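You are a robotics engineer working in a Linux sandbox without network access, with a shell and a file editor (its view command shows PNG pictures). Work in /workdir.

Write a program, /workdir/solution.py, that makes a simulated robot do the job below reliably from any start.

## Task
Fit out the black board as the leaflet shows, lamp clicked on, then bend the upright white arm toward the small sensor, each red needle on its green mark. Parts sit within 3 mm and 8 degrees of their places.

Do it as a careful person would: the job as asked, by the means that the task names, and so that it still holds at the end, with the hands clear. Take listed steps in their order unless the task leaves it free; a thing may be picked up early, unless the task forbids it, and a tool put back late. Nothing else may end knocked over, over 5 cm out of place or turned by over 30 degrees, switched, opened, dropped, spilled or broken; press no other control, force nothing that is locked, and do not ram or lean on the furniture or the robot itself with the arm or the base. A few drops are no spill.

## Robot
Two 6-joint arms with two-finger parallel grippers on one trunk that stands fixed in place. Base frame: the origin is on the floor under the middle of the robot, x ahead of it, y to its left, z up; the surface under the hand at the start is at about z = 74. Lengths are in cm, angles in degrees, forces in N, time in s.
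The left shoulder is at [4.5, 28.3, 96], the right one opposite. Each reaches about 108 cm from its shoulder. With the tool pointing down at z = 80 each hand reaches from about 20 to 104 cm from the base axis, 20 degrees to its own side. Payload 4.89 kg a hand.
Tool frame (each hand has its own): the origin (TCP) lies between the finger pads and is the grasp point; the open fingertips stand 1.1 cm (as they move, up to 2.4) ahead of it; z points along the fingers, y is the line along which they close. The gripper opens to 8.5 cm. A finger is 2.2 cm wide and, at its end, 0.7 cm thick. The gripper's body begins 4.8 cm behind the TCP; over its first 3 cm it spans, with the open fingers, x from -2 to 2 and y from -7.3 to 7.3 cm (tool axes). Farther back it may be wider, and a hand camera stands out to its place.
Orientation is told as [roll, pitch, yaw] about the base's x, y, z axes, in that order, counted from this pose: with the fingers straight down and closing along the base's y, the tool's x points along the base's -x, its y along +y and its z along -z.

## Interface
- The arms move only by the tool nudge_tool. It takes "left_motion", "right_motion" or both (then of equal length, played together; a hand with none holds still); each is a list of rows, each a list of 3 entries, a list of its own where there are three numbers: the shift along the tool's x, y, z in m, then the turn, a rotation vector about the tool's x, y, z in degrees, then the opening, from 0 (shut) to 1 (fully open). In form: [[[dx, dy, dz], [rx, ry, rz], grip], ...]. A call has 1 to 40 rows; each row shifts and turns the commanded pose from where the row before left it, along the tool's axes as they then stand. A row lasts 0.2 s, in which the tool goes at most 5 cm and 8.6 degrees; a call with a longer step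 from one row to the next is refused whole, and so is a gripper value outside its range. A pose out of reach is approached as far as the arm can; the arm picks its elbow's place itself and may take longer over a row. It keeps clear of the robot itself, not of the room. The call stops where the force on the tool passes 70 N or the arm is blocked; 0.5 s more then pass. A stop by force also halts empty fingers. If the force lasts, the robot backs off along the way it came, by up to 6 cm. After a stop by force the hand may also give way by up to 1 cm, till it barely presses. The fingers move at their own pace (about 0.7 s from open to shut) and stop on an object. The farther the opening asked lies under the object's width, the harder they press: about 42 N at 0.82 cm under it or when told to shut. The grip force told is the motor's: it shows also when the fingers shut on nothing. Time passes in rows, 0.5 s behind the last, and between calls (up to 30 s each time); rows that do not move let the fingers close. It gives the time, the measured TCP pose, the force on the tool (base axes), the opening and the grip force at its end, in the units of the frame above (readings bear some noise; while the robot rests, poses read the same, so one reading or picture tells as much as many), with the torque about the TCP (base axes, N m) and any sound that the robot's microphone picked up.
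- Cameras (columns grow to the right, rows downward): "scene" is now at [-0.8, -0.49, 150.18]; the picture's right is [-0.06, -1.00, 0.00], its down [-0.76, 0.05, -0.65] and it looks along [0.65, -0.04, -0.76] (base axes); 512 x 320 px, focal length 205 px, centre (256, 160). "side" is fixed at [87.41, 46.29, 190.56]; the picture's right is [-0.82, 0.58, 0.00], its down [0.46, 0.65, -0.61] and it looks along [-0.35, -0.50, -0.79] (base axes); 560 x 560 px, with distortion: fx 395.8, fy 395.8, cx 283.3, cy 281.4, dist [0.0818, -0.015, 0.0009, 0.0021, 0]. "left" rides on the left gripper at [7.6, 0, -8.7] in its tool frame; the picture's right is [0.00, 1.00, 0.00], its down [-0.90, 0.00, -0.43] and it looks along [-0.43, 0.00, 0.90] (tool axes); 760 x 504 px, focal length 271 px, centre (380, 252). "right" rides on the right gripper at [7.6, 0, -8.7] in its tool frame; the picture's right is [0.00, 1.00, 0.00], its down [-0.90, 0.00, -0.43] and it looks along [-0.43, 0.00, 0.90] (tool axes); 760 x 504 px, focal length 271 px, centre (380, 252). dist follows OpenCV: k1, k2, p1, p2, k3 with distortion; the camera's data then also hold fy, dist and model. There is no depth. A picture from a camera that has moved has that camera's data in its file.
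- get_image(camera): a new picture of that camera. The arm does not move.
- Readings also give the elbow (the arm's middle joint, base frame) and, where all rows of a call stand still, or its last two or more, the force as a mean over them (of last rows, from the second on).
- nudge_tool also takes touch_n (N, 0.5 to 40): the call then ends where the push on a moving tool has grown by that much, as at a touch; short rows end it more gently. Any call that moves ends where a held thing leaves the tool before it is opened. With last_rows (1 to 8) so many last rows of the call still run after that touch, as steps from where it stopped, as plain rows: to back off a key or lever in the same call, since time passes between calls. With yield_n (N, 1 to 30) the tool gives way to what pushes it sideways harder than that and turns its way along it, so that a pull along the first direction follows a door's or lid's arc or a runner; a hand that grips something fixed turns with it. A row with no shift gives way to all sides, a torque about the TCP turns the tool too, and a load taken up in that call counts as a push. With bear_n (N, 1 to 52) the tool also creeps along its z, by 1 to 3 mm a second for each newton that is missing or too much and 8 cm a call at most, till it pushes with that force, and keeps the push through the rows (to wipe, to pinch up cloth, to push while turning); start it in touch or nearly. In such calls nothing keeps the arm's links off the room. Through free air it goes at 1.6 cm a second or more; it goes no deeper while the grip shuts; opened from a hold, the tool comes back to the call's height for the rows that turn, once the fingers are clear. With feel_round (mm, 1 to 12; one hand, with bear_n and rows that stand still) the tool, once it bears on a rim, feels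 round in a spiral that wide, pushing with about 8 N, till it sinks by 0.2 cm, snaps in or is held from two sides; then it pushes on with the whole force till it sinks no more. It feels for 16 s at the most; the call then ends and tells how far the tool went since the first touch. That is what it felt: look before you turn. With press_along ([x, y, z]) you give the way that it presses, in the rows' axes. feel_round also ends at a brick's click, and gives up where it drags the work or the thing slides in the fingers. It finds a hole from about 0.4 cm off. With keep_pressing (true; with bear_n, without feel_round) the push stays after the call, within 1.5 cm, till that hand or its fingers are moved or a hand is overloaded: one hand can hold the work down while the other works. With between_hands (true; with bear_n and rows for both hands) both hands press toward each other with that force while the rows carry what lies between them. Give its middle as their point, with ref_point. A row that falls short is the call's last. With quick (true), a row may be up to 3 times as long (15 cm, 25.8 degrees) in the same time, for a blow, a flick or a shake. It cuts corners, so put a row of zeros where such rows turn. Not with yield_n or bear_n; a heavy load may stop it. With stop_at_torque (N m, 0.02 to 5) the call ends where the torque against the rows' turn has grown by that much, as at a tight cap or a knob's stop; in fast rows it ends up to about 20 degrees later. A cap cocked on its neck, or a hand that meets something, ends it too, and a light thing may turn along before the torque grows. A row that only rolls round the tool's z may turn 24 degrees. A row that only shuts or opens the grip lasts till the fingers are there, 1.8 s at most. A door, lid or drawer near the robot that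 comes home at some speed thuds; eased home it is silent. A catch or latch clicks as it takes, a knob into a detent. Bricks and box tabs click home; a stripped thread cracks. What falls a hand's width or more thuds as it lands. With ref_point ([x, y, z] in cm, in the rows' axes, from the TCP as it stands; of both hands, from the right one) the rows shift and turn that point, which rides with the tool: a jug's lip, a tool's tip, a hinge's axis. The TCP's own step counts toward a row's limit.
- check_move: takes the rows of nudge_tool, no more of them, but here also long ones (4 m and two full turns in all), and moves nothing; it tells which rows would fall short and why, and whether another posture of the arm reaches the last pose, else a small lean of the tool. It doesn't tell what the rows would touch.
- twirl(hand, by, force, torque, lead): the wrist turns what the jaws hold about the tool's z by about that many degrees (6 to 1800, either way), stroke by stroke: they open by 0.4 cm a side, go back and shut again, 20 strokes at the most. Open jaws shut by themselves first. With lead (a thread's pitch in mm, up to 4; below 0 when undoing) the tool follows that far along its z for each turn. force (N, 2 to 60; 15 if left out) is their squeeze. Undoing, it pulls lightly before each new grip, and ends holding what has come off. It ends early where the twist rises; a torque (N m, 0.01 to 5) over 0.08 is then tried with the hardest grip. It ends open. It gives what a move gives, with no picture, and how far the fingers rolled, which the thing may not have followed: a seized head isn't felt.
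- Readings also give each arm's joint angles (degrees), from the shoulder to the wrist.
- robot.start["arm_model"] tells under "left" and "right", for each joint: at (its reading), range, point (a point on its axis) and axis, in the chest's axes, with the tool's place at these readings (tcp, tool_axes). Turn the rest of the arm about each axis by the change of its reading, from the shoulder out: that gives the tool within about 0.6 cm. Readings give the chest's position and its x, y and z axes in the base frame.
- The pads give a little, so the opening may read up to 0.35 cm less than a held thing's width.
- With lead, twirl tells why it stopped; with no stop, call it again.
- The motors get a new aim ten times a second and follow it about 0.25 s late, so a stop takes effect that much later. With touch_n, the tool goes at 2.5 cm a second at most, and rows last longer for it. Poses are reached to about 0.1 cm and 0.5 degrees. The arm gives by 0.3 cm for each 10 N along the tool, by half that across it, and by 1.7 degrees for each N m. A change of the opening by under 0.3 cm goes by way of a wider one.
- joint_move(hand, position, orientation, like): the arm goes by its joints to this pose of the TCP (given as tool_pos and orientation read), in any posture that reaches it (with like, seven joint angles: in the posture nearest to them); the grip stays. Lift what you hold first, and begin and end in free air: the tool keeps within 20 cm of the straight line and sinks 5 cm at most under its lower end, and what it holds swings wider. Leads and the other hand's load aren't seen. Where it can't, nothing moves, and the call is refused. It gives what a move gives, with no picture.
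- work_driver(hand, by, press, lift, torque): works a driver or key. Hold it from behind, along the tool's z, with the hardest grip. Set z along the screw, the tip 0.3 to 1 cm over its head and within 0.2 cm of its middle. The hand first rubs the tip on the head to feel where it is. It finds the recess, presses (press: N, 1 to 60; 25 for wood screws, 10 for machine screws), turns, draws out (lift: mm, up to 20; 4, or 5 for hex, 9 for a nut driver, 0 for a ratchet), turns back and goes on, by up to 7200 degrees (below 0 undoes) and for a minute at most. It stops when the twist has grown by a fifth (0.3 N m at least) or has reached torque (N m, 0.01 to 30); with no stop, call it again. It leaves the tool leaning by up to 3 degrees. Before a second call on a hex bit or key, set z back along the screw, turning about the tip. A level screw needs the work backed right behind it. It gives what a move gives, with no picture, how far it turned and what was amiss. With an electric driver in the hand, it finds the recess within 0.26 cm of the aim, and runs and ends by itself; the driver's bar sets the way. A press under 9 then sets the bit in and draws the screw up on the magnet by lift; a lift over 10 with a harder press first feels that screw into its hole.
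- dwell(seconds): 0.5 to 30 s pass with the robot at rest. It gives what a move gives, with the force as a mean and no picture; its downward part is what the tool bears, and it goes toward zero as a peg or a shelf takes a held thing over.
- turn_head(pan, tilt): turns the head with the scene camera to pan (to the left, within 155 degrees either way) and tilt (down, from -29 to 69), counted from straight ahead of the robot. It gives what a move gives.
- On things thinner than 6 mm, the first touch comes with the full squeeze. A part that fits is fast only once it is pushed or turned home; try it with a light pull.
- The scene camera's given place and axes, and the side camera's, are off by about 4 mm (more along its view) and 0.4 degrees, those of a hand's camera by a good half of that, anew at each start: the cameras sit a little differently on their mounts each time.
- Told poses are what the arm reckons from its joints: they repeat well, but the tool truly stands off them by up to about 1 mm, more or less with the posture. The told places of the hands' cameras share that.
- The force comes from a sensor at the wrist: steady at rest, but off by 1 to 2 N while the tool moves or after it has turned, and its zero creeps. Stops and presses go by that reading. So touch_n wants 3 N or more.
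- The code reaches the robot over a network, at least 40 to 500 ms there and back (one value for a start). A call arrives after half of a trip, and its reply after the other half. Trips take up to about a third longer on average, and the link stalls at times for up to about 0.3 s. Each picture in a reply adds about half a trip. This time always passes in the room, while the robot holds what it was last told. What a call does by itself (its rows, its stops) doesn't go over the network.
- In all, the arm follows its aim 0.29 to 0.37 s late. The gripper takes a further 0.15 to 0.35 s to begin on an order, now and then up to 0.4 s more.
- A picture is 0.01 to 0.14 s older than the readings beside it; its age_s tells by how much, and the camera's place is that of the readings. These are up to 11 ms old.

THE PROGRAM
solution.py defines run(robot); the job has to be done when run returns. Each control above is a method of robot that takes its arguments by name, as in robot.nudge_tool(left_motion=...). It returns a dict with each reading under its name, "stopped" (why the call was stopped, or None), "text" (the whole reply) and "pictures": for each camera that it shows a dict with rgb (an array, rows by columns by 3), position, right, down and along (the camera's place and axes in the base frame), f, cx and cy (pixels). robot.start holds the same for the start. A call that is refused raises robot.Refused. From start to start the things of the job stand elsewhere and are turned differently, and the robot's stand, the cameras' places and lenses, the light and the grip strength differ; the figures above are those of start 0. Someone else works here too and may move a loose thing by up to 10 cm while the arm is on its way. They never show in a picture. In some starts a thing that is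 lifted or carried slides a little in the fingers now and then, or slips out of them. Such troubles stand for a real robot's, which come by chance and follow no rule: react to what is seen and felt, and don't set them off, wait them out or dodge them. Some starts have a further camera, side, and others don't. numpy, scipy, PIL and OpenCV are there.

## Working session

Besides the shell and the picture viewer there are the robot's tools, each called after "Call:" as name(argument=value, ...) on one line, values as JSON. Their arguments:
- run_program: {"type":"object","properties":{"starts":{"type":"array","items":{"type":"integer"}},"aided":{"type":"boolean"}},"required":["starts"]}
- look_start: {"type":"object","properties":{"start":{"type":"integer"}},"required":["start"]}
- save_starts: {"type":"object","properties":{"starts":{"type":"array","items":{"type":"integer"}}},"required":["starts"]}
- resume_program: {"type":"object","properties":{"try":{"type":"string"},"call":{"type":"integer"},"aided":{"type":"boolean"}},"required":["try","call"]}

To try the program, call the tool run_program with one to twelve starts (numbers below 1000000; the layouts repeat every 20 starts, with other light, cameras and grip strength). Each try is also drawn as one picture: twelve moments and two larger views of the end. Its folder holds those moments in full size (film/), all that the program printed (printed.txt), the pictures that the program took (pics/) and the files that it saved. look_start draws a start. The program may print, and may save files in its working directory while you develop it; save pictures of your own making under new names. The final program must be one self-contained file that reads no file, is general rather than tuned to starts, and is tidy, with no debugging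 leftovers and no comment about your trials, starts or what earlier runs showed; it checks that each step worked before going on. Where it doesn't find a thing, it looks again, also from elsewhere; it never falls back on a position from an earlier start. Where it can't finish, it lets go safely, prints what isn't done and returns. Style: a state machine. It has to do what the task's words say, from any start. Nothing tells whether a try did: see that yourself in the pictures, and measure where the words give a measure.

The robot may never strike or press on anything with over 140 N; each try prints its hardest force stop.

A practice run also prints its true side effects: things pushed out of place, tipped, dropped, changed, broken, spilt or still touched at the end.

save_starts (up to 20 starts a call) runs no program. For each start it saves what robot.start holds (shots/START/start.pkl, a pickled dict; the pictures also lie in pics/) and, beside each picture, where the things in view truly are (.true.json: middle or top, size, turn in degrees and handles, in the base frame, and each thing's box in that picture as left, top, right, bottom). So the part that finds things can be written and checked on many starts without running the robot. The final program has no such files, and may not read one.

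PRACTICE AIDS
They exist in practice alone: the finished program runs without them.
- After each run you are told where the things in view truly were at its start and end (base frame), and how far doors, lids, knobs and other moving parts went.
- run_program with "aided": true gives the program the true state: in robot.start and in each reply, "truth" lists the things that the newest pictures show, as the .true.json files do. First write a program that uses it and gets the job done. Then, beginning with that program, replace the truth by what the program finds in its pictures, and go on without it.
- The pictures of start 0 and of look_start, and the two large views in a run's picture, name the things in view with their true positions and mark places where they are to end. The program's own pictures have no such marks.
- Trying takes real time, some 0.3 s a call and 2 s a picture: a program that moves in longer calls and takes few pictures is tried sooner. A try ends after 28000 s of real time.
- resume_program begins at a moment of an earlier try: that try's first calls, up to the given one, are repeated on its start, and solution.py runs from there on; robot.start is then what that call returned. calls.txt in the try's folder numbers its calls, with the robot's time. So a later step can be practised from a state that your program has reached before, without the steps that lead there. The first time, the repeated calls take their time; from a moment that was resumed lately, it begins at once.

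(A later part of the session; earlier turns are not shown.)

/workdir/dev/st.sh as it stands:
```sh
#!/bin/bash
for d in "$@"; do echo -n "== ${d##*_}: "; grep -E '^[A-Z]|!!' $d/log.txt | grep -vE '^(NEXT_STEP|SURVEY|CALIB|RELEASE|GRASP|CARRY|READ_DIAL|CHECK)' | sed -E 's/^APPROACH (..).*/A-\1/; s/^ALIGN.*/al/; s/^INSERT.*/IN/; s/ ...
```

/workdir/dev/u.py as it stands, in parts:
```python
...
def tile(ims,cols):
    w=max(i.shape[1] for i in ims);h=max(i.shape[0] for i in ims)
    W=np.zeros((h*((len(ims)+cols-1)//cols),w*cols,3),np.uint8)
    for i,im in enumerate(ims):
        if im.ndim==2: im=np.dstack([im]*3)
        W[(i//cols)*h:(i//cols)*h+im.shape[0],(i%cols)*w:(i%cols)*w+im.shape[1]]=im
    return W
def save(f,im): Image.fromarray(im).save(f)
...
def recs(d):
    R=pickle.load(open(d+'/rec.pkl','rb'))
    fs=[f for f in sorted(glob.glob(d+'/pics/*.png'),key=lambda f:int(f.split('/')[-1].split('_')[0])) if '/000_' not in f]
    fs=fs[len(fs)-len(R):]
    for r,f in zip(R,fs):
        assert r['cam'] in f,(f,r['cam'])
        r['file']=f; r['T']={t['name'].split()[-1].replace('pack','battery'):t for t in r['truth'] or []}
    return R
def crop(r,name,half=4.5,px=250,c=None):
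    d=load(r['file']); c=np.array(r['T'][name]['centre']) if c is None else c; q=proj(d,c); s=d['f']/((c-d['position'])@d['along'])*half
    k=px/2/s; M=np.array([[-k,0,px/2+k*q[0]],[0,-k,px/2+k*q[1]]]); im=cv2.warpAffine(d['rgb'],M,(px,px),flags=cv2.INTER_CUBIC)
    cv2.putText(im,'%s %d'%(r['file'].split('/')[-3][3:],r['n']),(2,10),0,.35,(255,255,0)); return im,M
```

Call:
run_program(starts=[24,28,29,30,31,32,33,34], aided=true)

```text
start 24: the program ran to its end; ended at 669 s after 311 calls; force stops 0; side effects: none; picture: runs/014_start24/film.png
truly, at the start (base frame, cm): battery pack middle [51.2, -10.9, 75.5], turned -23.0 degrees; sensor nest middle [50.0, 47.8, 75.2], turned 164.0 degrees; small target sensor middle [46.1, 37.6, 75.1], turned 153.0 degrees; warning lamp middle [41.1, 3.8, 76.1], turned -51.0 degrees; teaching arm wrist middle [64.0, 1.2, 108.7], turned to -0.0 degrees (shut -15.0, open 90.0); teaching arm elbow middle [64.0, 1.2, 100.2], turned to -0.0 degrees (shut -15.0, open 90.0); teaching arm shoulder middle [63.9, 1.2, 89.5], turned to 0.0 degrees (shut -15.0, open 60.0); teaching arm turret middle [63.9, 1.2, 82.2], turned to 0.0 degrees (shut -30.0, open 60.0); leaflet middle [86.8, 32.5, 87.3], turned -106.0 degrees; large setting master middle [43.1, 75.2, 75.8], turned -90.0 degrees
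truly, at the end (base frame, cm): battery pack middle [51.7, 4.2, 77.0], turned -90.0 degrees; sensor nest middle [52.1, 21.9, 76.7], turned 90.0 degrees; small target sensor middle [52.1, 21.9, 78.4], turned 90.0 degrees; warning lamp middle [66.0, 25.5, 78.6], turned 19.0 degrees; vacuum manifold middle [46.5, -70.3, 74.6], turned -90.0 degrees; large setting master middle [43.1, 75.2, 75.8], turned -90.0 degrees; wrist adapter middle [46.5, -79.8, 77.5], turned -90.0 degrees; blue tray middle [68.3, 83.7, 75.4], turned -90.0 degrees; teaching arm wrist middle [54.0, 17.7, 87.6], turned to 44.1 degrees (shut -15.0, open 90.0)
truly, parts that move: teaching arm wrist turns from -15 (shut) to 90 (open) degrees: -0 at the start, -0 to 44.1 on the way, 44.1 at the end; teaching arm elbow turns from -15 (shut) to 90 (open) degrees: -0 at the start, -0 to 59.6 on the way, 59.6 at the end; teaching arm shoulder turns from -15 (shut) to 60 (open) degrees: 0 at the start, 0 to 45.6 on the way, 45.6 at the end; teaching arm turret turns from -30 (shut) to 60 (open) degrees: 0 at the start, 0 to 31.2 on the way, 31.2 at the end
CARRY: the right hand fell short: held thing left the tool
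CARRY: the left hand fell short: held thing left the tool
CARRY: the left hand fell short: held thing left the tool
CARRY: the left hand fell short: held thing left the tool
The board is fitted out and each needle is on its mark.

start 28: the program ran to its end; ended at 1619 s after 646 calls; force stops 1, the hardest at 94 N; side effects: none; picture: runs/014_start28/film.png
truly, at the start (base frame, cm): battery pack middle [55.5, -34.4, 75.5], turned 169.0 degrees; sensor nest middle [63.9, 27.4, 75.2], turned 159.0 degrees; small target sensor middle [47.0, 23.7, 75.1], turned -91.0 degrees; warning lamp middle [41.6, -15.4, 76.1], turned 78.0 degrees; teaching arm wrist middle [64.0, -13.8, 108.7], turned to -0.0 degrees (shut -15.0, open 90.0); teaching arm elbow middle [64.0, -13.8, 100.2], turned to -0.0 degrees (shut -15.0, open 90.0); teaching arm shoulder middle [63.9, -13.8, 89.5], turned to 0.0 degrees (shut -15.0, open 60.0); teaching arm turret middle [63.8, -13.8, 82.2], turned to 0.0 degrees (shut -30.0, open 60.0); leaflet middle [81.4, 7.6, 87.3], turned -83.0 degrees
truly, at the end (base frame, cm): battery pack middle [51.7, -10.7, 77.0], turned 90.0 degrees; sensor nest middle [52.1, 6.8, 76.7], turned -90.0 degrees; small target sensor middle [52.1, 6.8, 78.4], turned 90.0 degrees; warning lamp middle [55.5, -1.2, 76.9], turned 102.0 degrees; large setting master middle [43.1, 60.2, 75.8], turned -90.0 degrees; blue tray middle [68.3, 68.7, 75.4], turned -90.0 degrees; teaching arm wrist middle [66.1, -23.4, 106.3], turned to -12.6 degrees (shut -15.0, open 90.0); vacuum manifold middle [46.5, -85.3, 74.6], turned -90.0 degrees; teaching arm elbow middle [65.0, -18.8, 99.3], turned to -15.0 degrees (shut -15.0, open 90.0)
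truly, parts that move: teaching arm wrist turns from -15 (shut) to 90 (open) degrees: -0 at the start, -12.6 to -0 on the way, -12.6 at the end; teaching arm elbow turns from -15 (shut) to 90 (open) degrees: -0 at the start, -15 to -0 on the way, -15 at the end; teaching arm shoulder turns from -15 (shut) to 60 (open) degrees: 0 at the start, -15 to 0 on the way, -15 at the end; teaching arm turret turns from -30 (shut) to 60 (open) degrees: 0 at the start, 0 to 12.2 on the way, 12.2 at the end
CARRY: the right hand fell short: held thing left the tool
CARRY: the left hand fell short: held thing left the tool
CARRY: the left hand fell short: held thing left the tool
CARRY: the left hand fell short: held thing left the tool
SEARCH: the right hand fell short: stopped in row 11 (right hand): the force on the tool passed its limit at 94 N (the readings are from after the stop); the commanded pose is now the measured one
SEARCH: the right hand has no free way
SEARCH: the right hand has no free way
Not done: lamp, turret, shoulder, elbow, wrist

start 29: the program ran to its end; ended at 765 s after 391 calls; force stops 0; side effects: none; picture: runs/014_start29/film.png
truly, at the start (base frame, cm): battery pack middle [64.0, -44.0, 75.5], turned 127.0 degrees; sensor nest middle [58.5, 20.0, 75.2], turned 82.0 degrees; small target sensor middle [68.0, 17.3, 75.1], turned 37.0 degrees; warning lamp middle [49.3, -10.9, 76.1], turned 91.0 degrees; teaching arm elbow middle [69.0, -18.8, 100.2], turned to -0.0 degrees (shut -15.0, open 90.0); teaching arm wrist middle [69.0, -18.8, 108.7], turned to -0.0 degrees (shut -15.0, open 90.0); teaching arm shoulder middle [68.9, -18.8, 89.5], turned to 0.0 degrees (shut -15.0, open 60.0); teaching arm turret middle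 [68.8, -18.8, 82.2], turned to 0.0 degrees (shut -30.0, open 60.0); leaflet middle [91.7, 19.1, 87.3], turned -98.0 degrees
truly, at the end (base frame, cm): battery pack middle [56.7, -15.8, 77.0], turned 90.0 degrees; sensor nest middle [57.1, 1.8, 76.7], turned 90.0 degrees; small target sensor middle [57.1, 1.8, 78.4], turned 90.0 degrees; warning lamp middle [71.0, 5.5, 78.6], turned 19.0 degrees; large setting master middle [48.1, 55.2, 75.8], turned -90.0 degrees; blue tray middle [73.3, 63.7, 75.4], turned -90.0 degrees; vacuum manifold middle [51.5, -90.3, 74.6], turned -90.0 degrees
truly, parts that move: teaching arm elbow turns from -15 (shut) to 90 (open) degrees: -0 at the start, -0 to 59.5 on the way, 59.5 at the end; teaching arm wrist turns from -15 (shut) to 90 (open) degrees: -0 at the start, -0 to 43.7 on the way, 43.7 at the end; teaching arm shoulder turns from -15 (shut) to 60 (open) degrees: 0 at the start, -0.1 to 46.8 on the way, 46.7 at the end; teaching arm turret turns from -30 (shut) to 60 (open) degrees: 0 at the start, 0 to 32.5 on the way, 32.1 at the end
CARRY: the right hand fell short: held thing left the tool
CARRY: the left hand fell short: held thing left the tool
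CARRY: the left hand fell short: held thing left the tool
CARRY: the left hand fell short: stopped in row 16 (left hand): the held thing left the tool; the commanded pose is now the measured one
CARRY: the left hand fell short: held thing left the tool
The board is fitted out and each needle is on its mark.

start 30: the program ran to its end; ended at 855 s after 424 calls; force stops 0; side effects: none; picture: runs/014_start30/film.png
truly, at the start (base frame, cm): battery pack middle [74.2, -19.3, 75.5], turned 4.0 degrees; sensor nest middle [67.6, 24.7, 75.2], turned 45.0 degrees; small target sensor middle [80.8, 34.9, 75.1], turned 144.0 degrees; warning lamp middle [60.3, -11.3, 76.1], turned 13.0 degrees; teaching arm elbow middle [79.0, -8.8, 100.2], turned to -0.0 degrees (shut -15.0, open 90.0); teaching arm wrist middle [79.0, -8.8, 108.7], turned to -0.0 degrees (shut -15.0, open 90.0); teaching arm shoulder middle [78.9, -8.8, 89.5], turned to 0.0 degrees (shut -15.0, open 60.0); teaching arm turret middle [78.8, -8.8, 82.2], turned to 0.0 degrees (shut -30.0, open 60.0); large setting master middle [58.1, 65.2, 75.8], turned -90.0 degrees
truly, at the end (base frame, cm): battery pack middle [66.7, -5.8, 77.0], turned 90.0 degrees; sensor nest middle [67.1, 11.8, 76.7], turned -90.0 degrees; small target sensor middle [67.0, 11.9, 78.4], turned 90.0 degrees; warning lamp middle [81.0, 15.5, 78.6], turned 22.0 degrees; large setting master middle [58.1, 65.2, 75.8], turned -90.0 degrees; vacuum manifold middle [61.5, -80.3, 74.6], turned -90.0 degrees; wrist adapter middle [61.5, -89.8, 77.5], turned -90.0 degrees
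truly, parts that move: teaching arm elbow turns from -15 (shut) to 90 (open) degrees: -0 at the start, -0 to 59.3 on the way, 59.3 at the end; teaching arm wrist turns from -15 (shut) to 90 (open) degrees: -0 at the start, -0 to 44.3 on the way, 44.3 at the end; teaching arm shoulder turns from -15 (shut) to 60 (open) degrees: 0 at the start, 0 to 46.2 on the way, 45.6 at the end; teaching arm turret turns from -30 (shut) to 60 (open) degrees: 0 at the start, -0.1 to 29.7 on the way, 29.7 at the end
CARRY: the right hand fell short: held thing left the tool
GRASP: the left hand fell short: stopped in row 5 (left hand): the held thing left the tool; the commanded pose is now the measured one
CARRY: the left hand fell short: stopped in row 10 (left hand): the held thing left the tool; the commanded pose is now the measured one
CARRY: the left hand fell short: stopped in row 9 (left hand): the held thing left the tool; the commanded pose is now the measured one
CARRY: the left hand fell short: held thing left the tool
CARRY: the left hand fell short: stopped in row 1 (left hand): the held thing left the tool; the commanded pose is now the measured one
CARRY: the left hand fell short: held thing left the tool
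CARRY: the left hand fell short: held thing left the tool
The board is fitted out and each needle is on its mark.

start 31: the program ran to its end; ended at 491 s after 272 calls; force stops 0; side effects: none; picture: runs/014_start31/film.png
truly, at the start (base frame, cm): battery pack middle [47.3, -3.7, 75.5], turned -106.0 degrees; sensor nest middle [47.4, 33.9, 75.2], turned -143.0 degrees; small target sensor middle [72.5, 27.9, 75.1], turned 113.0 degrees; warning lamp middle [63.2, -17.6, 76.1], turned -151.0 degrees; teaching arm wrist middle [69.0, -3.8, 108.7], turned to -0.0 degrees (shut -15.0, open 90.0); teaching arm elbow middle [69.0, -3.8, 100.2], turned to -0.0 degrees (shut -15.0, open 90.0); teaching arm shoulder middle [68.9, -3.8, 89.5], turned to 0.0 degrees (shut -15.0, open 60.0); teaching arm turret middle [68.9, -3.8, 82.2], turned to 0.0 degrees (shut -30.0, open 60.0); leaflet middle [91.6, 37.9, 87.3], turned -83.0 degrees; large setting master middle [48.1, 70.2, 75.8], turned -90.0 degrees
truly, at the end (base frame, cm): battery pack middle [56.7, -0.8, 77.0], turned -90.0 degrees; sensor nest middle [57.1, 16.8, 76.7], turned 90.0 degrees; small target sensor middle [57.2, 16.8, 78.4], turned 90.0 degrees; warning lamp middle [71.0, 20.5, 78.6], turned -151.0 degrees; large setting master middle [48.1, 70.2, 75.8], turned -90.0 degrees; vacuum manifold middle [51.5, -75.3, 74.6], turned -90.0 degrees; wrist adapter middle [51.5, -84.8, 77.5], turned -90.0 degrees; blue tray middle [73.3, 78.7, 75.4], turned -90.0 degrees
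truly, parts that move: teaching arm wrist turns from -15 (shut) to 90 (open) degrees: -0 at the start, -0 to 44.4 on the way, 44.4 at the end; teaching arm elbow turns from -15 (shut) to 90 (open) degrees: -0 at the start, -0 to 60.6 on the way, 60.6 at the end; teaching arm shoulder turns from -15 (shut) to 60 (open) degrees: 0 at the start, -0.1 to 45.1 on the way, 44.7 at the end; teaching arm turret turns from -30 (shut) to 60 (open) degrees: 0 at the start, -0.1 to 30.8 on the way, 30.2 at the end
CARRY: the right hand fell short: held thing left the tool
CARRY: the left hand fell short: held thing left the tool
CARRY: the left hand fell short: held thing left the tool
CARRY: the right hand fell short: held thing left the tool
The board is fitted out and each needle is on its mark.

start 32: the program ran to its end; ended at 734 s after 339 calls; force stops 0; side effects: none; picture: runs/014_start32/film.png
truly, at the start (base frame, cm): battery pack middle [70.6, -20.2, 75.5], turned 160.0 degrees; sensor nest middle [50.0, 28.0, 75.2], turned -97.0 degrees; small target sensor middle [65.8, 38.3, 75.1], turned 28.0 degrees; warning lamp middle [43.5, -3.4, 76.1], turned 86.0 degrees; teaching arm wrist middle [64.0, -3.8, 108.7], turned to -0.0 degrees (shut -15.0, open 90.0); teaching arm elbow middle [64.0, -3.8, 100.2], turned to -0.0 degrees (shut -15.0, open 90.0); teaching arm shoulder middle [63.9, -3.8, 89.5], turned to 0.0 degrees (shut -15.0, open 60.0); teaching arm turret middle [63.9, -3.8, 82.2], turned to 0.0 degrees (shut -30.0, open 60.0); leaflet middle [87.1, 27.6, 87.3], turned -106.0 degrees
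truly, at the end (base frame, cm): battery pack middle [51.7, -0.8, 77.0], turned 90.0 degrees; sensor nest middle [52.1, 16.8, 76.7], turned -90.0 degrees; small target sensor middle [52.0, 16.9, 78.4], turned -90.0 degrees; warning lamp middle [66.0, 20.5, 78.6], turned 50.0 degrees; large setting master middle [43.1, 70.2, 75.8], turned -90.0 degrees; vacuum manifold middle [46.5, -75.3, 74.6], turned -90.0 degrees; wrist adapter middle [46.5, -84.8, 77.5], turned -90.0 degrees; blue tray middle [68.3, 78.7, 75.4], turned -90.0 degrees
truly, parts that move: teaching arm wrist turns from -15 (shut) to 90 (open) degrees: -0 at the start, -0 to 44.8 on the way, 44.7 at the end; teaching arm elbow turns from -15 (shut) to 90 (open) degrees: -0 at the start, -0 to 60.6 on the way, 60.6 at the end; teaching arm shoulder turns from -15 (shut) to 60 (open) degrees: 0 at the start, -0.1 to 46.8 on the way, 42.7 at the end; teaching arm turret turns from -30 (shut) to 60 (open) degrees: 0 at the start, 0 to 33 on the way, 32.2 at the end
CARRY: the right hand fell short: held thing left the tool
CARRY: the left hand fell short: held thing left the tool
CARRY: the left hand fell short: held thing left the tool
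CARRY: the left hand fell short: held thing left the tool
The board is fitted out and each needle is on its mark.

start 33: the program ran to its end; ended at 470 s after 230 calls; force stops 0; side effects: teach battery on the floor; picture: runs/014_start33/film.png
truly, at the start (base frame, cm): battery pack middle [81.4, -1.2, 75.5], turned -5.0 degrees; sensor nest middle [45.7, 26.8, 75.2], turned -164.0 degrees; small target sensor middle [69.3, 43.9, 75.1], turned 29.0 degrees; warning lamp middle [48.6, -6.6, 76.1], turned -21.0 degrees; teaching arm elbow middle [69.0, 1.2, 100.2], turned to -0.0 degrees (shut -15.0, open 90.0); teaching arm wrist middle [69.0, 1.2, 108.7], turned to -0.0 degrees (shut -15.0, open 90.0); teaching arm shoulder middle [68.9, 1.2, 89.5], turned to 0.0 degrees (shut -15.0, open 60.0); teaching arm turret middle [68.9, 1.2, 82.2], turned to 0.0 degrees (shut -30.0, open 60.0); large setting master middle [48.1, 75.2, 75.8], turned -90.0 degrees
truly, at the end (base frame, cm): battery pack middle [11.1, -44.5, 1.5], turned 158.0 degrees; sensor nest middle [45.7, 26.8, 75.2], turned -164.0 degrees; small target sensor middle [69.3, 43.9, 75.1], turned 29.0 degrees; warning lamp middle [48.6, -6.6, 76.1], turned -21.0 degrees; vacuum manifold middle [51.5, -70.3, 74.6], turned -90.0 degrees; large setting master middle [48.1, 75.2, 75.8], turned -90.0 degrees; wrist adapter middle [51.5, -79.8, 77.5], turned -90.0 degrees
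truly, parts that move: teaching arm elbow turns from -15 (shut) to 90 (open) degrees: -0 at the start, -0 to -0 on the way, -0 at the end; teaching arm wrist turns from -15 (shut) to 90 (open) degrees: -0 at the start, -0 to -0 on the way, -0 at the end; teaching arm shoulder turns from -15 (shut) to 60 (open) degrees: 0 at the start, 0 to 0 on the way, 0 at the end; teaching arm turret turns from -30 (shut) to 60 (open) degrees: 0 at the start, 0 to 0 on the way, 0 at the end
CARRY: the right hand fell short: held thing left the tool
The battery is nowhere to be seen.
Not done: battery, nest, sensor, lamp, turret, shoulder, elbow, wrist

start 34: the program ran to its end; ended at 654 s after 324 calls; force stops 0; side effects: none; picture: runs/014_start34/film.png
truly, at the start (base frame, cm): battery pack middle [54.6, -18.6, 75.5], turned -78.0 degrees; sensor nest middle [82.0, 29.1, 75.2], turned 107.0 degrees; small target sensor middle [52.6, 11.1, 75.1], turned 102.0 degrees; warning lamp middle [62.8, -28.7, 76.1], turned 34.0 degrees; teaching arm wrist middle [74.0, -8.8, 108.7], turned to -0.0 degrees (shut -15.0, open 90.0); teaching arm elbow middle [74.0, -8.8, 100.2], turned to -0.0 degrees (shut -15.0, open 90.0); teaching arm shoulder middle [73.9, -8.8, 89.5], turned to 0.0 degrees (shut -15.0, open 60.0); teaching arm turret middle [73.8, -8.8, 82.2], turned to 0.0 degrees (shut -30.0, open 60.0)
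truly, at the end (base frame, cm): battery pack middle [61.7, -5.8, 77.0], turned 90.0 degrees; sensor nest middle [62.1, 11.8, 76.7], turned -90.0 degrees; small target sensor middle [62.1, 11.8, 78.4], turned 90.0 degrees; warning lamp middle [76.0, 15.5, 78.6], turned 26.0 degrees; large setting master middle [53.1, 65.2, 75.8], turned -90.0 degrees; vacuum manifold middle [56.5, -80.3, 74.6], turned -90.0 degrees; wrist adapter middle [56.5, -89.8, 77.5], turned -90.0 degrees; blue tray middle [78.3, 73.7, 75.4], turned -90.0 degrees
truly, parts that move: teaching arm wrist turns from -15 (shut) to 90 (open) degrees: -0 at the start, -0 to 44.6 on the way, 44.5 at the end; teaching arm elbow turns from -15 (shut) to 90 (open) degrees: -0 at the start, -0 to 60.2 on the way, 60.2 at the end; teaching arm shoulder turns from -15 (shut) to 60 (open) degrees: 0 at the start, 0 to 45 on the way, 44 at the end; teaching arm turret turns from -30 (shut) to 60 (open) degrees: 0 at the start, -0.1 to 30.5 on the way, 30.3 at the end
CARRY: the right hand fell short: held thing left the tool
CARRY: the left hand fell short: held thing left the tool
CARRY: the left hand fell short: held thing left the tool
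CARRY: the right hand fell short: held thing left the tool
The board is fitted out and each needle is on its mark.
```

```bash
cd /workdir/runs; ../dev/st.sh 014_* | sed -E 's/RECOVER [a-z]* //g; s/stopped in row [0-9]* \((left|right) hand\): //g; s/; the commanded pose is now[a-z ]*//g'; awk '/^CARRY lamp/{f=1} f' 014_start28/log.txt | grep -E 'PIC|find_f|TROUB' | head -14 | cut -c1-120;  grep -B7 -A3 'at 94 N' 014_start28/log.txt | cut -c1-150; grep -A3 -B3 INJECT 014_start33/log.txt | cut -c1-150; grep MEAS 014_start32/log.txt | awk '{print $2,$3,$4,$6,$8}' | tr '\n' ';'
```

```text
== start24: A-ba INJ  SEARCH-ba A-ba SETDOWN A-ba al al IN A-ne INJ  SEARCH-ne A-ne SETDOWN A-ne al al IN A-se INJ  SEARCH-se A-se al al IN A-la INJ  SEARCH-la A-la al al !! EARLY RELEASE !! rim IN Bt Bs Be Bw INSPECT  
== start28: A-ba INJ  SEARCH-ba A-ba al al IN A-ne INJ  SEARCH-ne A-ne SETDOWN A-ne al al IN A-se INJ  SEARCH-se A-se al al IN A-la INJ  SEARCH-la !! the force on the tool passed its limit at 94 N (the rea SEARCH-la !! the right hand has no free way SEARCH-la !! the right hand has no free way SEARCH-la A-la SETDOWN SEARCH-la A-la SETDOWN SEARCH-la A-la SETDOWN SEARCH-la A-la SETDOWN SEARCH-la A-la SETDOWN SEARCH-la A-la SETDOWN SEARCH-la A-la SETDOWN SEARCH-la A-la SETDOWN SEARCH-la A-la SETDOWN SEARCH-la A-la SETDOWN SEARCH-la A-la SETDOWN SEARCH-la A-la SETDOWN SEARCH-la A-la SETDOWN SEARCH-la A-la GIVE_UP lamp 
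== start29: A-ba INJ  SEARCH-ba A-ba al al IN A-ne INJ  SEARCH-ne A-ne SEARCH-ne A-ne SEARCH-ne A-ne al al IN A-se INJ  SEARCH-se A-se SETDOWN SEARCH-se A-se !! the held thing left the toolSEARCH-se A-se SETDOWN A-se al al IN A-la INJ  SEARCH-la A-la SETDOWN A-la al al !! EARLY RELEASE PRESS_LAMP turret Bt Bs Be Bw INSPECT  
== start30: A-ba INJ  SEARCH-ba A-ba SETDOWN SEARCH-ba A-ba !! the held thing left the toolSEARCH-ba A-ba SETDOWN SEARCH-ba A-ba SETDOWN A-ba !! the held thing left the toolSEARCH-ba A-ba SETDOWN A-ba !! the held thing left the toolSEARCH-ba A-ba al al IN A-ne INJ  SEARCH-ne A-ne !! the held thing left the toolSEARCH-ne A-ne al al IN A-se INJ  SEARCH-se A-se al al IN A-la INJ  SEARCH-la A-la SETDOWN A-la al al !! EARLY RELEASE PRESS_LAMP turret Bt Bs Be Bw INSPECT  
== start31: A-ba INJ  SEARCH-ba A-ba SETDOWN A-ba al al IN A-ne INJ  SEARCH-ne A-ne al al IN A-se INJ  SEARCH-se A-se al al IN A-la INJ  SEARCH-la A-la al al !! EARLY RELEASE PRESS_LAMP turret Bt Bs Be Bw INSPECT  
== start32: A-ba INJ  SEARCH-ba A-ba SETDOWN A-ba al al IN A-ne INJ  SEARCH-ne A-ne SETDOWN A-ne al al IN A-se INJ  SEARCH-se A-se al al IN A-la INJ  SEARCH-la A-la SETDOWN A-la al al !! EARLY RELEASE !! rim IN Bt Bs Bs Be Bw INSPECT  
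== start33: SEARCH-ba A-ba A-ba INJ  SEARCH-ba GIVE_UP battery 
== start34: A-ba INJ  SEARCH-ba A-ba SEARCH-ba A-ba al al IN A-ne INJ  SEARCH-ne A-ne SETDOWN A-ne al al IN A-se INJ  SEARCH-se A-se SETDOWN A-se al al IN A-la INJ  SEARCH-la A-la al al !! EARLY RELEASE PRESS_LAMP turret Bt Bs Be Bw INSPECT  
!! TROUBLE the left hand fell short: held thing left the tool
  #188 PIC 54 left [('lamp', [54.8, -3.5, 77.6], -133.0, 166)]
  #190 PIC 55 left [('lamp', [54.8, -3.5, 77.6], -133.0, 166)]
  #192 PIC 56 left [('lamp', [54.8, -3.5, 77.6], -133.0, 166)]
      find_fallen 3 None
  #194 PIC 57 left [('lamp', [54.8, -3.5, 77.6], -133.0, 166)]
  #196 PIC 58 left [('lamp', [54.8, -3.5, 77.6], -133.0, 166)]
  #198 PIC 59 left [('lamp', [54.8, -3.5, 77.6], -133.0, 166)]
  #200 PIC 60 left [('lamp', [54.8, -3.5, 77.6], -133.0, 166)]
      find_fallen 7 None
  #203 PIC 61 right [('lamp', [54.8, -3.5, 77.6], -133.0, 166)]
  #205 PIC 62 right [('lamp', [54.8, -3.5, 77.6], -133.0, 166)]
  #207 PIC 63 right [('lamp', [54.8, -3.5, 77.6], -133.0, 166)]
      find_fallen 3 None
  #209 PIC 64 right [('lamp', [54.8, -3.5, 77.6], -133.0, 166)]
  #210 r 36  [66.07, 7.58, 88.01] [0.0, -23.3, -89.8] F [-6.5, 6.5, 2.3] w 4.87  
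  #211 PIC 65 right [('lamp', [54.8, -3.5, 77.6], -133.0, 166)]
  #212 r 10  [66.26, 11.01, 91.72] [0.0, -13.4, -135.2] F [-7.3, 7.5, 2.1] w 4.87  
  #213 PIC 66 right [('lamp', [54.8, -3.5, 77.6], -133.0, 166)]
      find_fallen 6 None
  #214 r 22  [60.44, -14.89, 96.04] [-3.8, -6.1, -76.8] F [-6.8, 10.2, 3.8] w 5.08 row 11 (right hand): the force on the tool passed its limit at 9 
!! TROUBLE the right hand fell short: stopped in row 11 (right hand): the force on the tool passed its limit at 94 N (the readings are from after the 
   cpu 3.6
RECOVER lamp
  #215 r 1  [60.55, -14.82, 96.01] [-4.0, -6.1, -77.5] F [-5.5, 5.9, 2.0] w 4.87  
  #44 r 1  [81.38, -1.57, 76.72] [-0.1, -17.9, 84.7] F [0.4, 0.4, 0.1] w 6.01  
  #45 r 4  [81.4, -1.55, 79.73] [-0.1, -17.9, 84.8] F [-0.5, 0.8, -1.1] w 6.01  
CARRY battery
!! INJECT drop at 15 29
  #46 r 21  [58.49, 2.29, 92.59] [-1.7, -9.0, 22.9] F [-0.5, -0.9, 0.8] w 7.2  thud, thud
  #47 r 3  [58.03, 2.19, 95.57] [-1.7, -9.0, 22.9] F [-0.8, -0.2, 0.5] w 7.2  
  #48 r 1  [58.04, 2.19, 95.58] [-1.7, -9.0, 22.9] F [-0.4, -0.4, 0.2] w 0.0  
read_dial turret 1.1 31.1 0.0;read_dial turret 31.9 31.1 31.2;read_dial shoulder 0.9 44.4 0.7;read_dial shoulder 46.2 44.4 45.4;read_dial shoulder 43.9 44.4 43.2;read_dial elbow 0.0 59.5 0.3;read_dial elbow 58.9 59.5 59.5;read_dial wrist 0.4 44.9 0.4;read_dial wrist 45.3 44.9 44.7;inspect turret 32.6 31.1 32.2;inspect shoulder 43.1 44.4 42.7;inspect elbow 60.1 59.5 60.6;inspect wrist 45.2 44.9 44.7;
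```

```bash
cd /workdir/runs; awk '/no free way/{n++} n>1' 014_start28/log.txt | awk '/^APPROACH/{m++} m<3' | grep -B1 -A9 -E '^APPROACH' | cut -c1-170; awk '/no free way/{n++} n>1' 014_start28/log.txt | grep -B3 -E 'transfer' | grep -E 'transfer|find_f' | head -10| cut -c1-150;  awk '/no free way/{n++} n>1' 014_start28/log.txt | grep -A8 '^SET_DOWN' | head -20 | cut -c1-150
```

```text
NEXT_STEP lamp
APPROACH lamp
      transfer left grasp [-1.08  0.   -1.49] yaw 180.0 lean 144.0 w 3.0 open 5.4 goal [-3.   2.   1.5] yaw 0.0 lean 90.0 final False
      transfer left grasp [-1.3  0.  -1.3] yaw 180.0 lean 135.0 w 3.0 open 5.4 goal [-3.   2.   1.5] yaw 0.0 lean 90.0 final False
      transfer left grasp [-1.49  0.   -1.08] yaw 180.0 lean 126.0 w 3.0 open 5.4 goal [-3.   2.   1.5] yaw 0.0 lean 90.0 final False
      transfer left grasp [-1.64  0.   -0.84] yaw 180.0 lean 117.0 w 3.0 open 5.4 goal [-3.   2.   1.5] yaw 0.0 lean 90.0 final False
      transfer left grasp [-1.49  0.   -1.08] yaw -0.0 lean 126.0 w 3.0 open 5.4 goal [-3.   2.   1.5] yaw 180.0 lean 90.0 final False
      transfer left grasp [-1.3  0.  -1.3] yaw -0.0 lean 135.0 w 3.0 open 5.4 goal [-3.   2.   1.5] yaw -135.0 lean 90.0 final False
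      transfer left grasp [-1.08  0.   -1.49] yaw -0.0 lean 144.0 w 3.0 open 5.4 goal [-3.   2.   1.5] yaw 45.0 lean 90.0 final False
      transfer left grasp [-1.08  0.   -1.49] yaw 180.0 lean 144.0 w 3.0 open 4.2 goal [-3.   2.   1.5] yaw 0.0 lean 90.0 final False
      transfer left grasp [-1.3  0.  -1.3] yaw 180.0 lean 135.0 w 3.0 open 4.2 goal [-3.   2.   1.5] yaw 0.0 lean 90.0 final False
--
NEXT_STEP lamp
APPROACH lamp
      transfer left grasp [-1.64  0.    0.84] yaw 180.0 lean 63.0 w 3.0 open 5.4 goal [-3.   2.   2.1] yaw 45.0 lean 0.0 final False
      transfer left grasp [-1.64  0.    0.84] yaw 180.0 lean 63.0 w 3.0 open 4.2 goal [-3.   2.   2.1] yaw 45.0 lean 0.0 final False
      transfer left grasp [-1.91  0.    0.97] yaw 180.0 lean 63.0 w 3.0 open 5.4 goal [-3.   2.   2.1] yaw 45.0 lean 0.0 final False
      transfer left grasp [-1.91  0.    0.97] yaw 180.0 lean 63.0 w 3.0 open 4.2 goal [-3.   2.   2.1] yaw 45.0 lean 0.0 final False
      transfer left grasp [-2.22  0.    1.13] yaw 180.0 lean 63.0 w 3.0 open 5.4 goal [-3.   2.   2.1] yaw 45.0 lean 0.0 final False
      transfer left grasp [-2.22  0.    1.13] yaw 180.0 lean 63.0 w 3.0 open 4.2 goal [-3.   2.   2.1] yaw 45.0 lean 0.0 final False
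      transfer right grasp [-1.82  0.   -0.29] yaw 180.0 lean 99.0 w 3.0 open 5.4 goal [-3.   2.   1.5] yaw 0.0 lean 90.0 final False
      transfer left grasp [-1.82  0.   -0.29] yaw 180.0 lean 99.0 w 3.0 open 5.4 goal [-3.   2.   1.5] yaw 0.0 lean 90.0 final False
      transfer left grasp [-1.84  0.    0.  ] yaw 0.0 lean 90.0 w 3.0 open 5.4 goal [-3.   2.   1.5] yaw 0.0 lean 90.0 final False
      transfer left grasp [-1.08  0.   -1.49] yaw 180.0 lean 144.0 w 3.0 open 5.4 goal [-3.   2.   1.5] yaw 0.0 lean 90.0 final False
      transfer left grasp [-1.3  0.  -1.3] yaw 180.0 lean 135.0 w 3.0 open 5.4 goal [-3.   2.   1.5] yaw 0.0 lean 90.0 final False
      transfer left grasp [-1.49  0.   -1.08] yaw 180.0 lean 126.0 w 3.0 open 5.4 goal [-3.   2.   1.5] yaw 0.0 lean 90.0 final False
      transfer left grasp [-1.64  0.   -0.84] yaw 180.0 lean 117.0 w 3.0 open 5.4 goal [-3.   2.   1.5] yaw 0.0 lean 90.0 final False
      transfer left grasp [-1.49  0.   -1.08] yaw -0.0 lean 126.0 w 3.0 open 5.4 goal [-3.   2.   1.5] yaw 180.0 lean 90.0 final False
      transfer left grasp [-1.3  0.  -1.3] yaw -0.0 lean 135.0 w 3.0 open 5.4 goal [-3.   2.   1.5] yaw -135.0 lean 90.0 final False
      transfer left grasp [-1.08  0.   -1.49] yaw -0.0 lean 144.0 w 3.0 open 5.4 goal [-3.   2.   1.5] yaw 45.0 lean 90.0 final False
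      transfer left grasp [-1.08  0.   -1.49] yaw 180.0 lean 144.0 w 3.0 open 4.2 goal [-3.   2.   1.5] yaw 0.0 lean 90.0 final False
      transfer left grasp [-1.3  0.  -1.3] yaw 180.0 lean 135.0 w 3.0 open 4.2 goal [-3.   2.   1.5] yaw 0.0 lean 90.0 final False
      find_fallen 7 [55.7  -1.18 76.96] yaw 93.0 lean 94.0
SET_DOWN lamp
  #310 l 19 {'touch_n': 4} [54.22, -1.04, 78.43] [-0.1, -45.2, 0.3] F [0.3, 0.5, 1.1] w 2.9 row 9 (left hand): the force on the tool changed by as muc
RELEASE lamp
  #311 l 1  [54.22, -1.03, 78.43] [-0.1, -45.2, 0.3] F [-0.1, 0.8, 0.4] w 3.92  
  #312 l 5  [50.65, -1.06, 81.92] [-0.1, -45.2, 0.3] F [0.0, 0.4, -0.3] w 3.92  
SEARCH lamp
  #313 l 20  [49.75, 58.03, 103.93] [-0.2, -0.4, 0.0] F [-1.2, 0.1, -2.1] w 3.92  
  #314 r 19  [55.2, -1.08, 86.44] [-0.2, -27.6, -44.7] F [0.4, -1.8, 0.2] w 4.87  
  #315 PIC 107 right [('lamp', [55.6, -1.2, 76.9], 104.0, 93)]
--
SET_DOWN lamp
  #336 l 19 {'touch_n': 4} [55.48, -1.07, 78.97] [-0.1, -0.2, -0.1] F [-0.2, -0.9, -0.1] w 2.9 row 9 (left hand): the force on the tool changed by as 
RELEASE lamp
  #337 l 1  [55.47, -1.07, 78.97] [-0.1, -0.2, -0.1] F [0.0, -0.8, -0.1] w 3.92  
  #338 l 5  [55.46, -1.09, 83.96] [-0.1, -0.2, -0.1] F [0.1, -0.4, -0.4] w 3.92  
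SEARCH lamp
  #339 l 19  [50.11, 58.07, 104.06] [-0.2, 0.0, -0.1] F [0.1, -0.5, -0.2] w 3.92  
  #340 r 19  [55.22, -1.07, 86.52] [-0.2, -27.5, -45.0] F [0.6, -1.5, -0.5] w 4.87  
  #341 PIC 114 right [('lamp', [55.5, -1.2, 76.9], 103.0, 93)]
--
```

```bash
cd /workdir/runs; for s in 29 30; do echo == $s; grep -B4 -E 'transfer' 014_start$s/log.txt | grep -E 'transfer|find_|PIC' | grep -v 'PIC [0-9]* [a-z]* $' | sed -E 's/ +/ /g' | cut -c1-130 | head -32; done
```

```text
== 29
 transfer right grasp [0. 0. 2.49] yaw 180.0 lean 0.0 w 3.0 open 5.4 goal [-6.8 -7.5 1.5] yaw 90.0 lean 0.0 final True
 #41 PIC 15 right [('pack', [57.8, -28.2, 75.5], -172.0, 0)]
 find_fallen 3 [ 57.77 -28.23 75.58] yaw -171.7 lean 1.5
 transfer right grasp [0. 0. 2.49] yaw 180.0 lean 0.0 w 3.0 open 5.4 goal [-6.8 -7.5 1.5] yaw 90.0 lean 0.0 final True
 #61 PIC 20 right [('pack', [56.7, -15.8, 77.0], 90.0, 0)]
 transfer left grasp [0. 0. 1.56] yaw 0.0 lean 0.0 w 3.8 open 6.2 goal [-6.4 10.1 1.25] yaw 90.0 lean 0.0 final True
 #112 PIC 39 left [('nest', [58.9, 12.1, 75.2], 87.0, 0)]
 find_fallen 3 [59.09 12.17 75.3 ] yaw -92.9 lean 0.6
 transfer left grasp [0. 0. 1.56] yaw 180.0 lean 0.0 w 3.8 open 6.2 goal [-6.4 10.1 1.25] yaw 90.0 lean 0.0 final True
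 #121 PIC 43 left [('nest', [58.9, 12.1, 75.2], 87.0, 0)]
 find_fallen 3 [59.01 12.23 75.32] yaw -92.8 lean 0.2
 transfer left grasp [0. 0. 1.56] yaw 180.0 lean 0.0 w 3.8 open 6.2 goal [-6.4 10.1 1.25] yaw 90.0 lean 0.0 final True
 #130 PIC 47 left [('nest', [58.9, 12.1, 75.2], 87.0, 0)]
 find_fallen 3 [59.02 12.23 75.33] yaw 87.7 lean 0.8
 transfer left grasp [0. 0. 1.56] yaw 0.0 lean 0.0 w 3.8 open 6.2 goal [-6.4 10.1 1.25] yaw 90.0 lean 0.0 final True
 #149 PIC 52 left [('nest', [57.1, 1.9, 76.7], 90.0, 0)]
 transfer left grasp [0. 0. 2.33] yaw 0.0 lean 0.0 w 2.4 open 4.8 goal [-6.4 10.1 2.9] yaw 90.0 lean 0.0 final True
 #190 PIC 68 left [('sensor', [64.2, 11.5, 75.2], 14.0, 90)]
 find_fallen 7 [64.37 11.58 75.3 ] yaw -166.6 lean 89.1
 transfer left grasp [-0. -2.1 0.33] yaw 90.0 lean 81.0 w 4.4 open 6.8 goal [-3. 2. 1.2] yaw -90.0 lean 90.0 final False
 find_fallen 7 None
 find_dark_box 7 [60.69 -6.1 76.61] yaw 90.0 lean 90.0
 transfer left grasp [0. 1.72 1.25] yaw 90.0 lean 54.0 w 4.4 open 6.8 goal [-3. 2. 1.1] yaw -45.0 lean 0.0 final False
 #238 PIC 82 right [('sensor', [59.5, -5.5, 76.7], 163.0, 90)]
 find_fallen 7 [59.45 -5.39 76.8 ] yaw 164.1 lean 90.5
 transfer right grasp [0. 1.5 1.5] yaw -90.0 lean 45.0 w 4.4 open 6.8 goal [-3. 2. 1.1] yaw 90.0 lean 0.0 final False
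 transfer right grasp [0. 1.72 1.25] yaw 90.0 lean 54.0 w 4.4 open 6.8 goal [-3. 2. 1.1] yaw 0.0 lean 0.0 final False
 transfer right grasp [0. 1.5 1.5] yaw 90.0 lean 45.0 w 4.4 open 6.8 goal [-3. 2. 1.1] yaw 0.0 lean 0.0 final False
 transfer right grasp [0. 0. 2.33] yaw 0.0 lean 0.0 w 2.4 open 4.8 goal [-6.4 10.1 2.9] yaw 90.0 lean 0.0 final True
 transfer left grasp [0. 0. 2.33] yaw 0.0 lean 0.0 w 2.4 open 4.8 goal [-6.4 10.1 2.9] yaw 90.0 lean 0.0 final True
 transfer right grasp [0. 0. 2.33] yaw 180.0 lean 0.0 w 2.4 open 4.8 goal [-6.4 10.1 2.9] yaw 90.0 lean 0.0 final True
 #266 PIC 87 right [('sensor', [57.1, 1.8, 78.4], 90.0, 0)]
== 30
 transfer right grasp [0. 0. 2.49] yaw 180.0 lean 0.0 w 3.0 open 5.4 goal [-6.8 -7.5 1.5] yaw 90.0 lean 0.0 final True
 #63 PIC 26 right [('pack', [62.6, -13.9, 77.0], -20.0, 180)]
 find_fallen 7 [ 62.54 -13.96 76.89] yaw -20.1 lean 179.7
 transfer right grasp [ 0. -0. -1.89] yaw -0.0 lean 180.0 w 3.0 open 5.4 goal [-3. 2. 1.5] yaw 0.0 lean 180.0 final False
 find_fallen 7 [70.55 3.68 77.18] yaw -179.8 lean 179.6
 transfer left grasp [ 0. 1.26 -0.64] yaw 90.0 lean 117.0 w 6.0 open 8.4 goal [-3. 2. 1.5] yaw 90.0 lean 90.0 final False
 #108 PIC 40 left [('pack', [70.8, 3.0, 77.0], -1.0, 180)]
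 find_fallen 7 [70.97 2.89 77.19] yaw 178.5 lean 179.6
 transfer left grasp [ 0. 1.26 -0.64] yaw 90.0 lean 117.0 w 6.0 open 8.4 goal [-3. 2. 1.5] yaw 90.0 lean 90.0 final False
 transfer left grasp [ 0. 1.15 -0.83] yaw 90.0 lean 126.0 w 6.0 open 8.4 goal [-3. 2. 1.5] yaw 90.0 lean 90.0 final False
 transfer left grasp [ 0. 1. -1.] yaw 90.0 lean 135.0 w 6.0 open 8.4 goal [-3. 2. 1.5] yaw 90.0 lean 90.0 final False
 #132 PIC 47 left [('pack', [70.8, 3.7, 77.0], -90.0, 90)]
 find_fallen 7 [70.95 3.57 77.21] yaw -90.0 lean 89.9
 transfer left grasp [-0. -1.26 0.64] yaw -90.0 lean 63.0 w 6.0 open 8.4 goal [-3. 2. 1.5] yaw 135.0 lean 0.0 final False
 transfer left grasp [-0. -1.26 0.64] yaw -90.0 lean 63.0 w 6.0 open 7.2 goal [-3. 2. 1.5] yaw 135.0 lean 0.0 final False
 transfer left grasp [-0. -1.8 0.92] yaw -90.0 lean 63.0 w 6.0 open 8.4 goal [-3. 2. 1.5] yaw 135.0 lean 0.0 final False
 transfer left grasp [0. 0. 2.49] yaw 180.0 lean 0.0 w 3.0 open 5.4 goal [-6.8 -7.5 1.5] yaw 90.0 lean 0.0 final True
 transfer right grasp [0. 0. 2.49] yaw 180.0 lean 0.0 w 3.0 open 5.4 goal [-6.8 -7.5 1.5] yaw 90.0 lean 0.0 final True
 transfer left grasp [0. 0. 2.49] yaw 0.0 lean 0.0 w 3.0 open 5.4 goal [-6.8 -7.5 1.5] yaw 90.0 lean 0.0 final True
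 #165 PIC 56 left [('pack', [70.0, 7.9, 77.0], 124.0, 90)]
 find_fallen 7 [70.14 7.76 77.17] yaw -56.3 lean 89.6
 transfer left grasp [-0. -0.83 1.15] yaw 90.0 lean 36.0 w 6.0 open 8.4 goal [-3. 2. 1.5] yaw -90.0 lean 0.0 final False
 transfer left grasp [-0. -1. 1.] yaw 90.0 lean 45.0 w 6.0 open 8.4 goal [-3. 2. 1.5] yaw -90.0 lean 0.0 final False
 transfer left grasp [-0. -1.26 0.64] yaw -90.0 lean 63.0 w 6.0 open 8.4 goal [-3. 2. 1.5] yaw 135.0 lean 0.0 final False
 transfer left grasp [-0. -1.15 0.83] yaw -90.0 lean 54.0 w 6.0 open 8.4 goal [-3. 2. 1.5] yaw 135.0 lean 0.0 final False
 transfer left grasp [-0. -0.83 1.15] yaw 90.0 lean 36.0 w 6.0 open 7.2 goal [-3. 2. 1.5] yaw -90.0 lean 0.0 final False
 transfer left grasp [0. 0. 2.49] yaw 0.0 lean 0.0 w 3.0 open 5.4 goal [-6.8 -7.5 1.5] yaw 90.0 lean 0.0 final True
 transfer left grasp [0. 0. 2.49] yaw 180.0 lean 0.0 w 3.0 open 5.4 goal [-6.8 -7.5 1.5] yaw 90.0 lean 0.0 final True
 transfer right grasp [0. 0. 2.49] yaw 0.0 lean 0.0 w 3.0 open 5.4 goal [-6.8 -7.5 1.5] yaw 90.0 lean 0.0 final True
 transfer right grasp [0. 0. 2.49] yaw 180.0 lean 0.0 w 3.0 open 5.4 goal [-6.8 -7.5 1.5] yaw 90.0 lean 0.0 final True
 transfer left grasp [0. 0. 2.49] yaw 0.0 lean 0.0 w 3.0 open 4.2 goal [-6.8 -7.5 1.5] yaw 90.0 lean 0.0 final True
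 #191 PIC 61 left [('pack', [70.3, 2.6, 77.0], 111.0, 0)]
```

```bash
cd /workdir/dev; grep -A5 '^APPROACH nest' ../runs/014_start29/log.txt | grep fit_part;  grep -A5 '^APPROACH batt' ../runs/014_start34/log.txt | grep -E 'fit_part|PIC'; cat > t12.py <<'E'
from core import *
import u
R=[r for r in u.recs('../runs/014_start28') if 54<=r['n']<=57]
ims=[u.crop(r,'lamp',4,220)[0] for r in R]
R2=[r for r in u.recs('../runs/014_start29') if r['state']=='approach' and r['part']=='nest'][1::2]
ims+=[u.crop(r,'nest',5,220,c=np.array([58.9,12.1,75.2]))[0] for r in R2]
u.save('/tmp/w.png',u.tile(ims,6))
E
python3 t12.py
```

```text
      fit_part nest [59.03 12.47 75.3 ] yaw -92.9 lean 0.0 share 0.60
      fit_part nest [59.03 12.47 75.32] yaw -92.8 lean 0.0 share 0.59
      fit_part nest [59.06 12.48 75.33] yaw 87.2 lean 0.0 share 0.68
  #26 PIC 11 right [('pack', [54.6, -18.6, 75.5], -78.0, 0)]
      fit_part battery [ 54.56 -18.58  75.52] yaw 101.6 lean 0.0 share 0.97
  #52 PIC 20 right [('pack', [55.7, -24.2, 75.5], -80.0, 0)]
      fit_part battery [ 54.53 -17.58  75.49] yaw 98.7 lean 0.0 share 0.06
  #61 PIC 24 right [('pack', [55.7, -24.2, 75.5], -80.0, 0)]
      fit_part battery [ 55.59 -24.13  75.54] yaw -80.4 lean 0.0 share 0.97
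```

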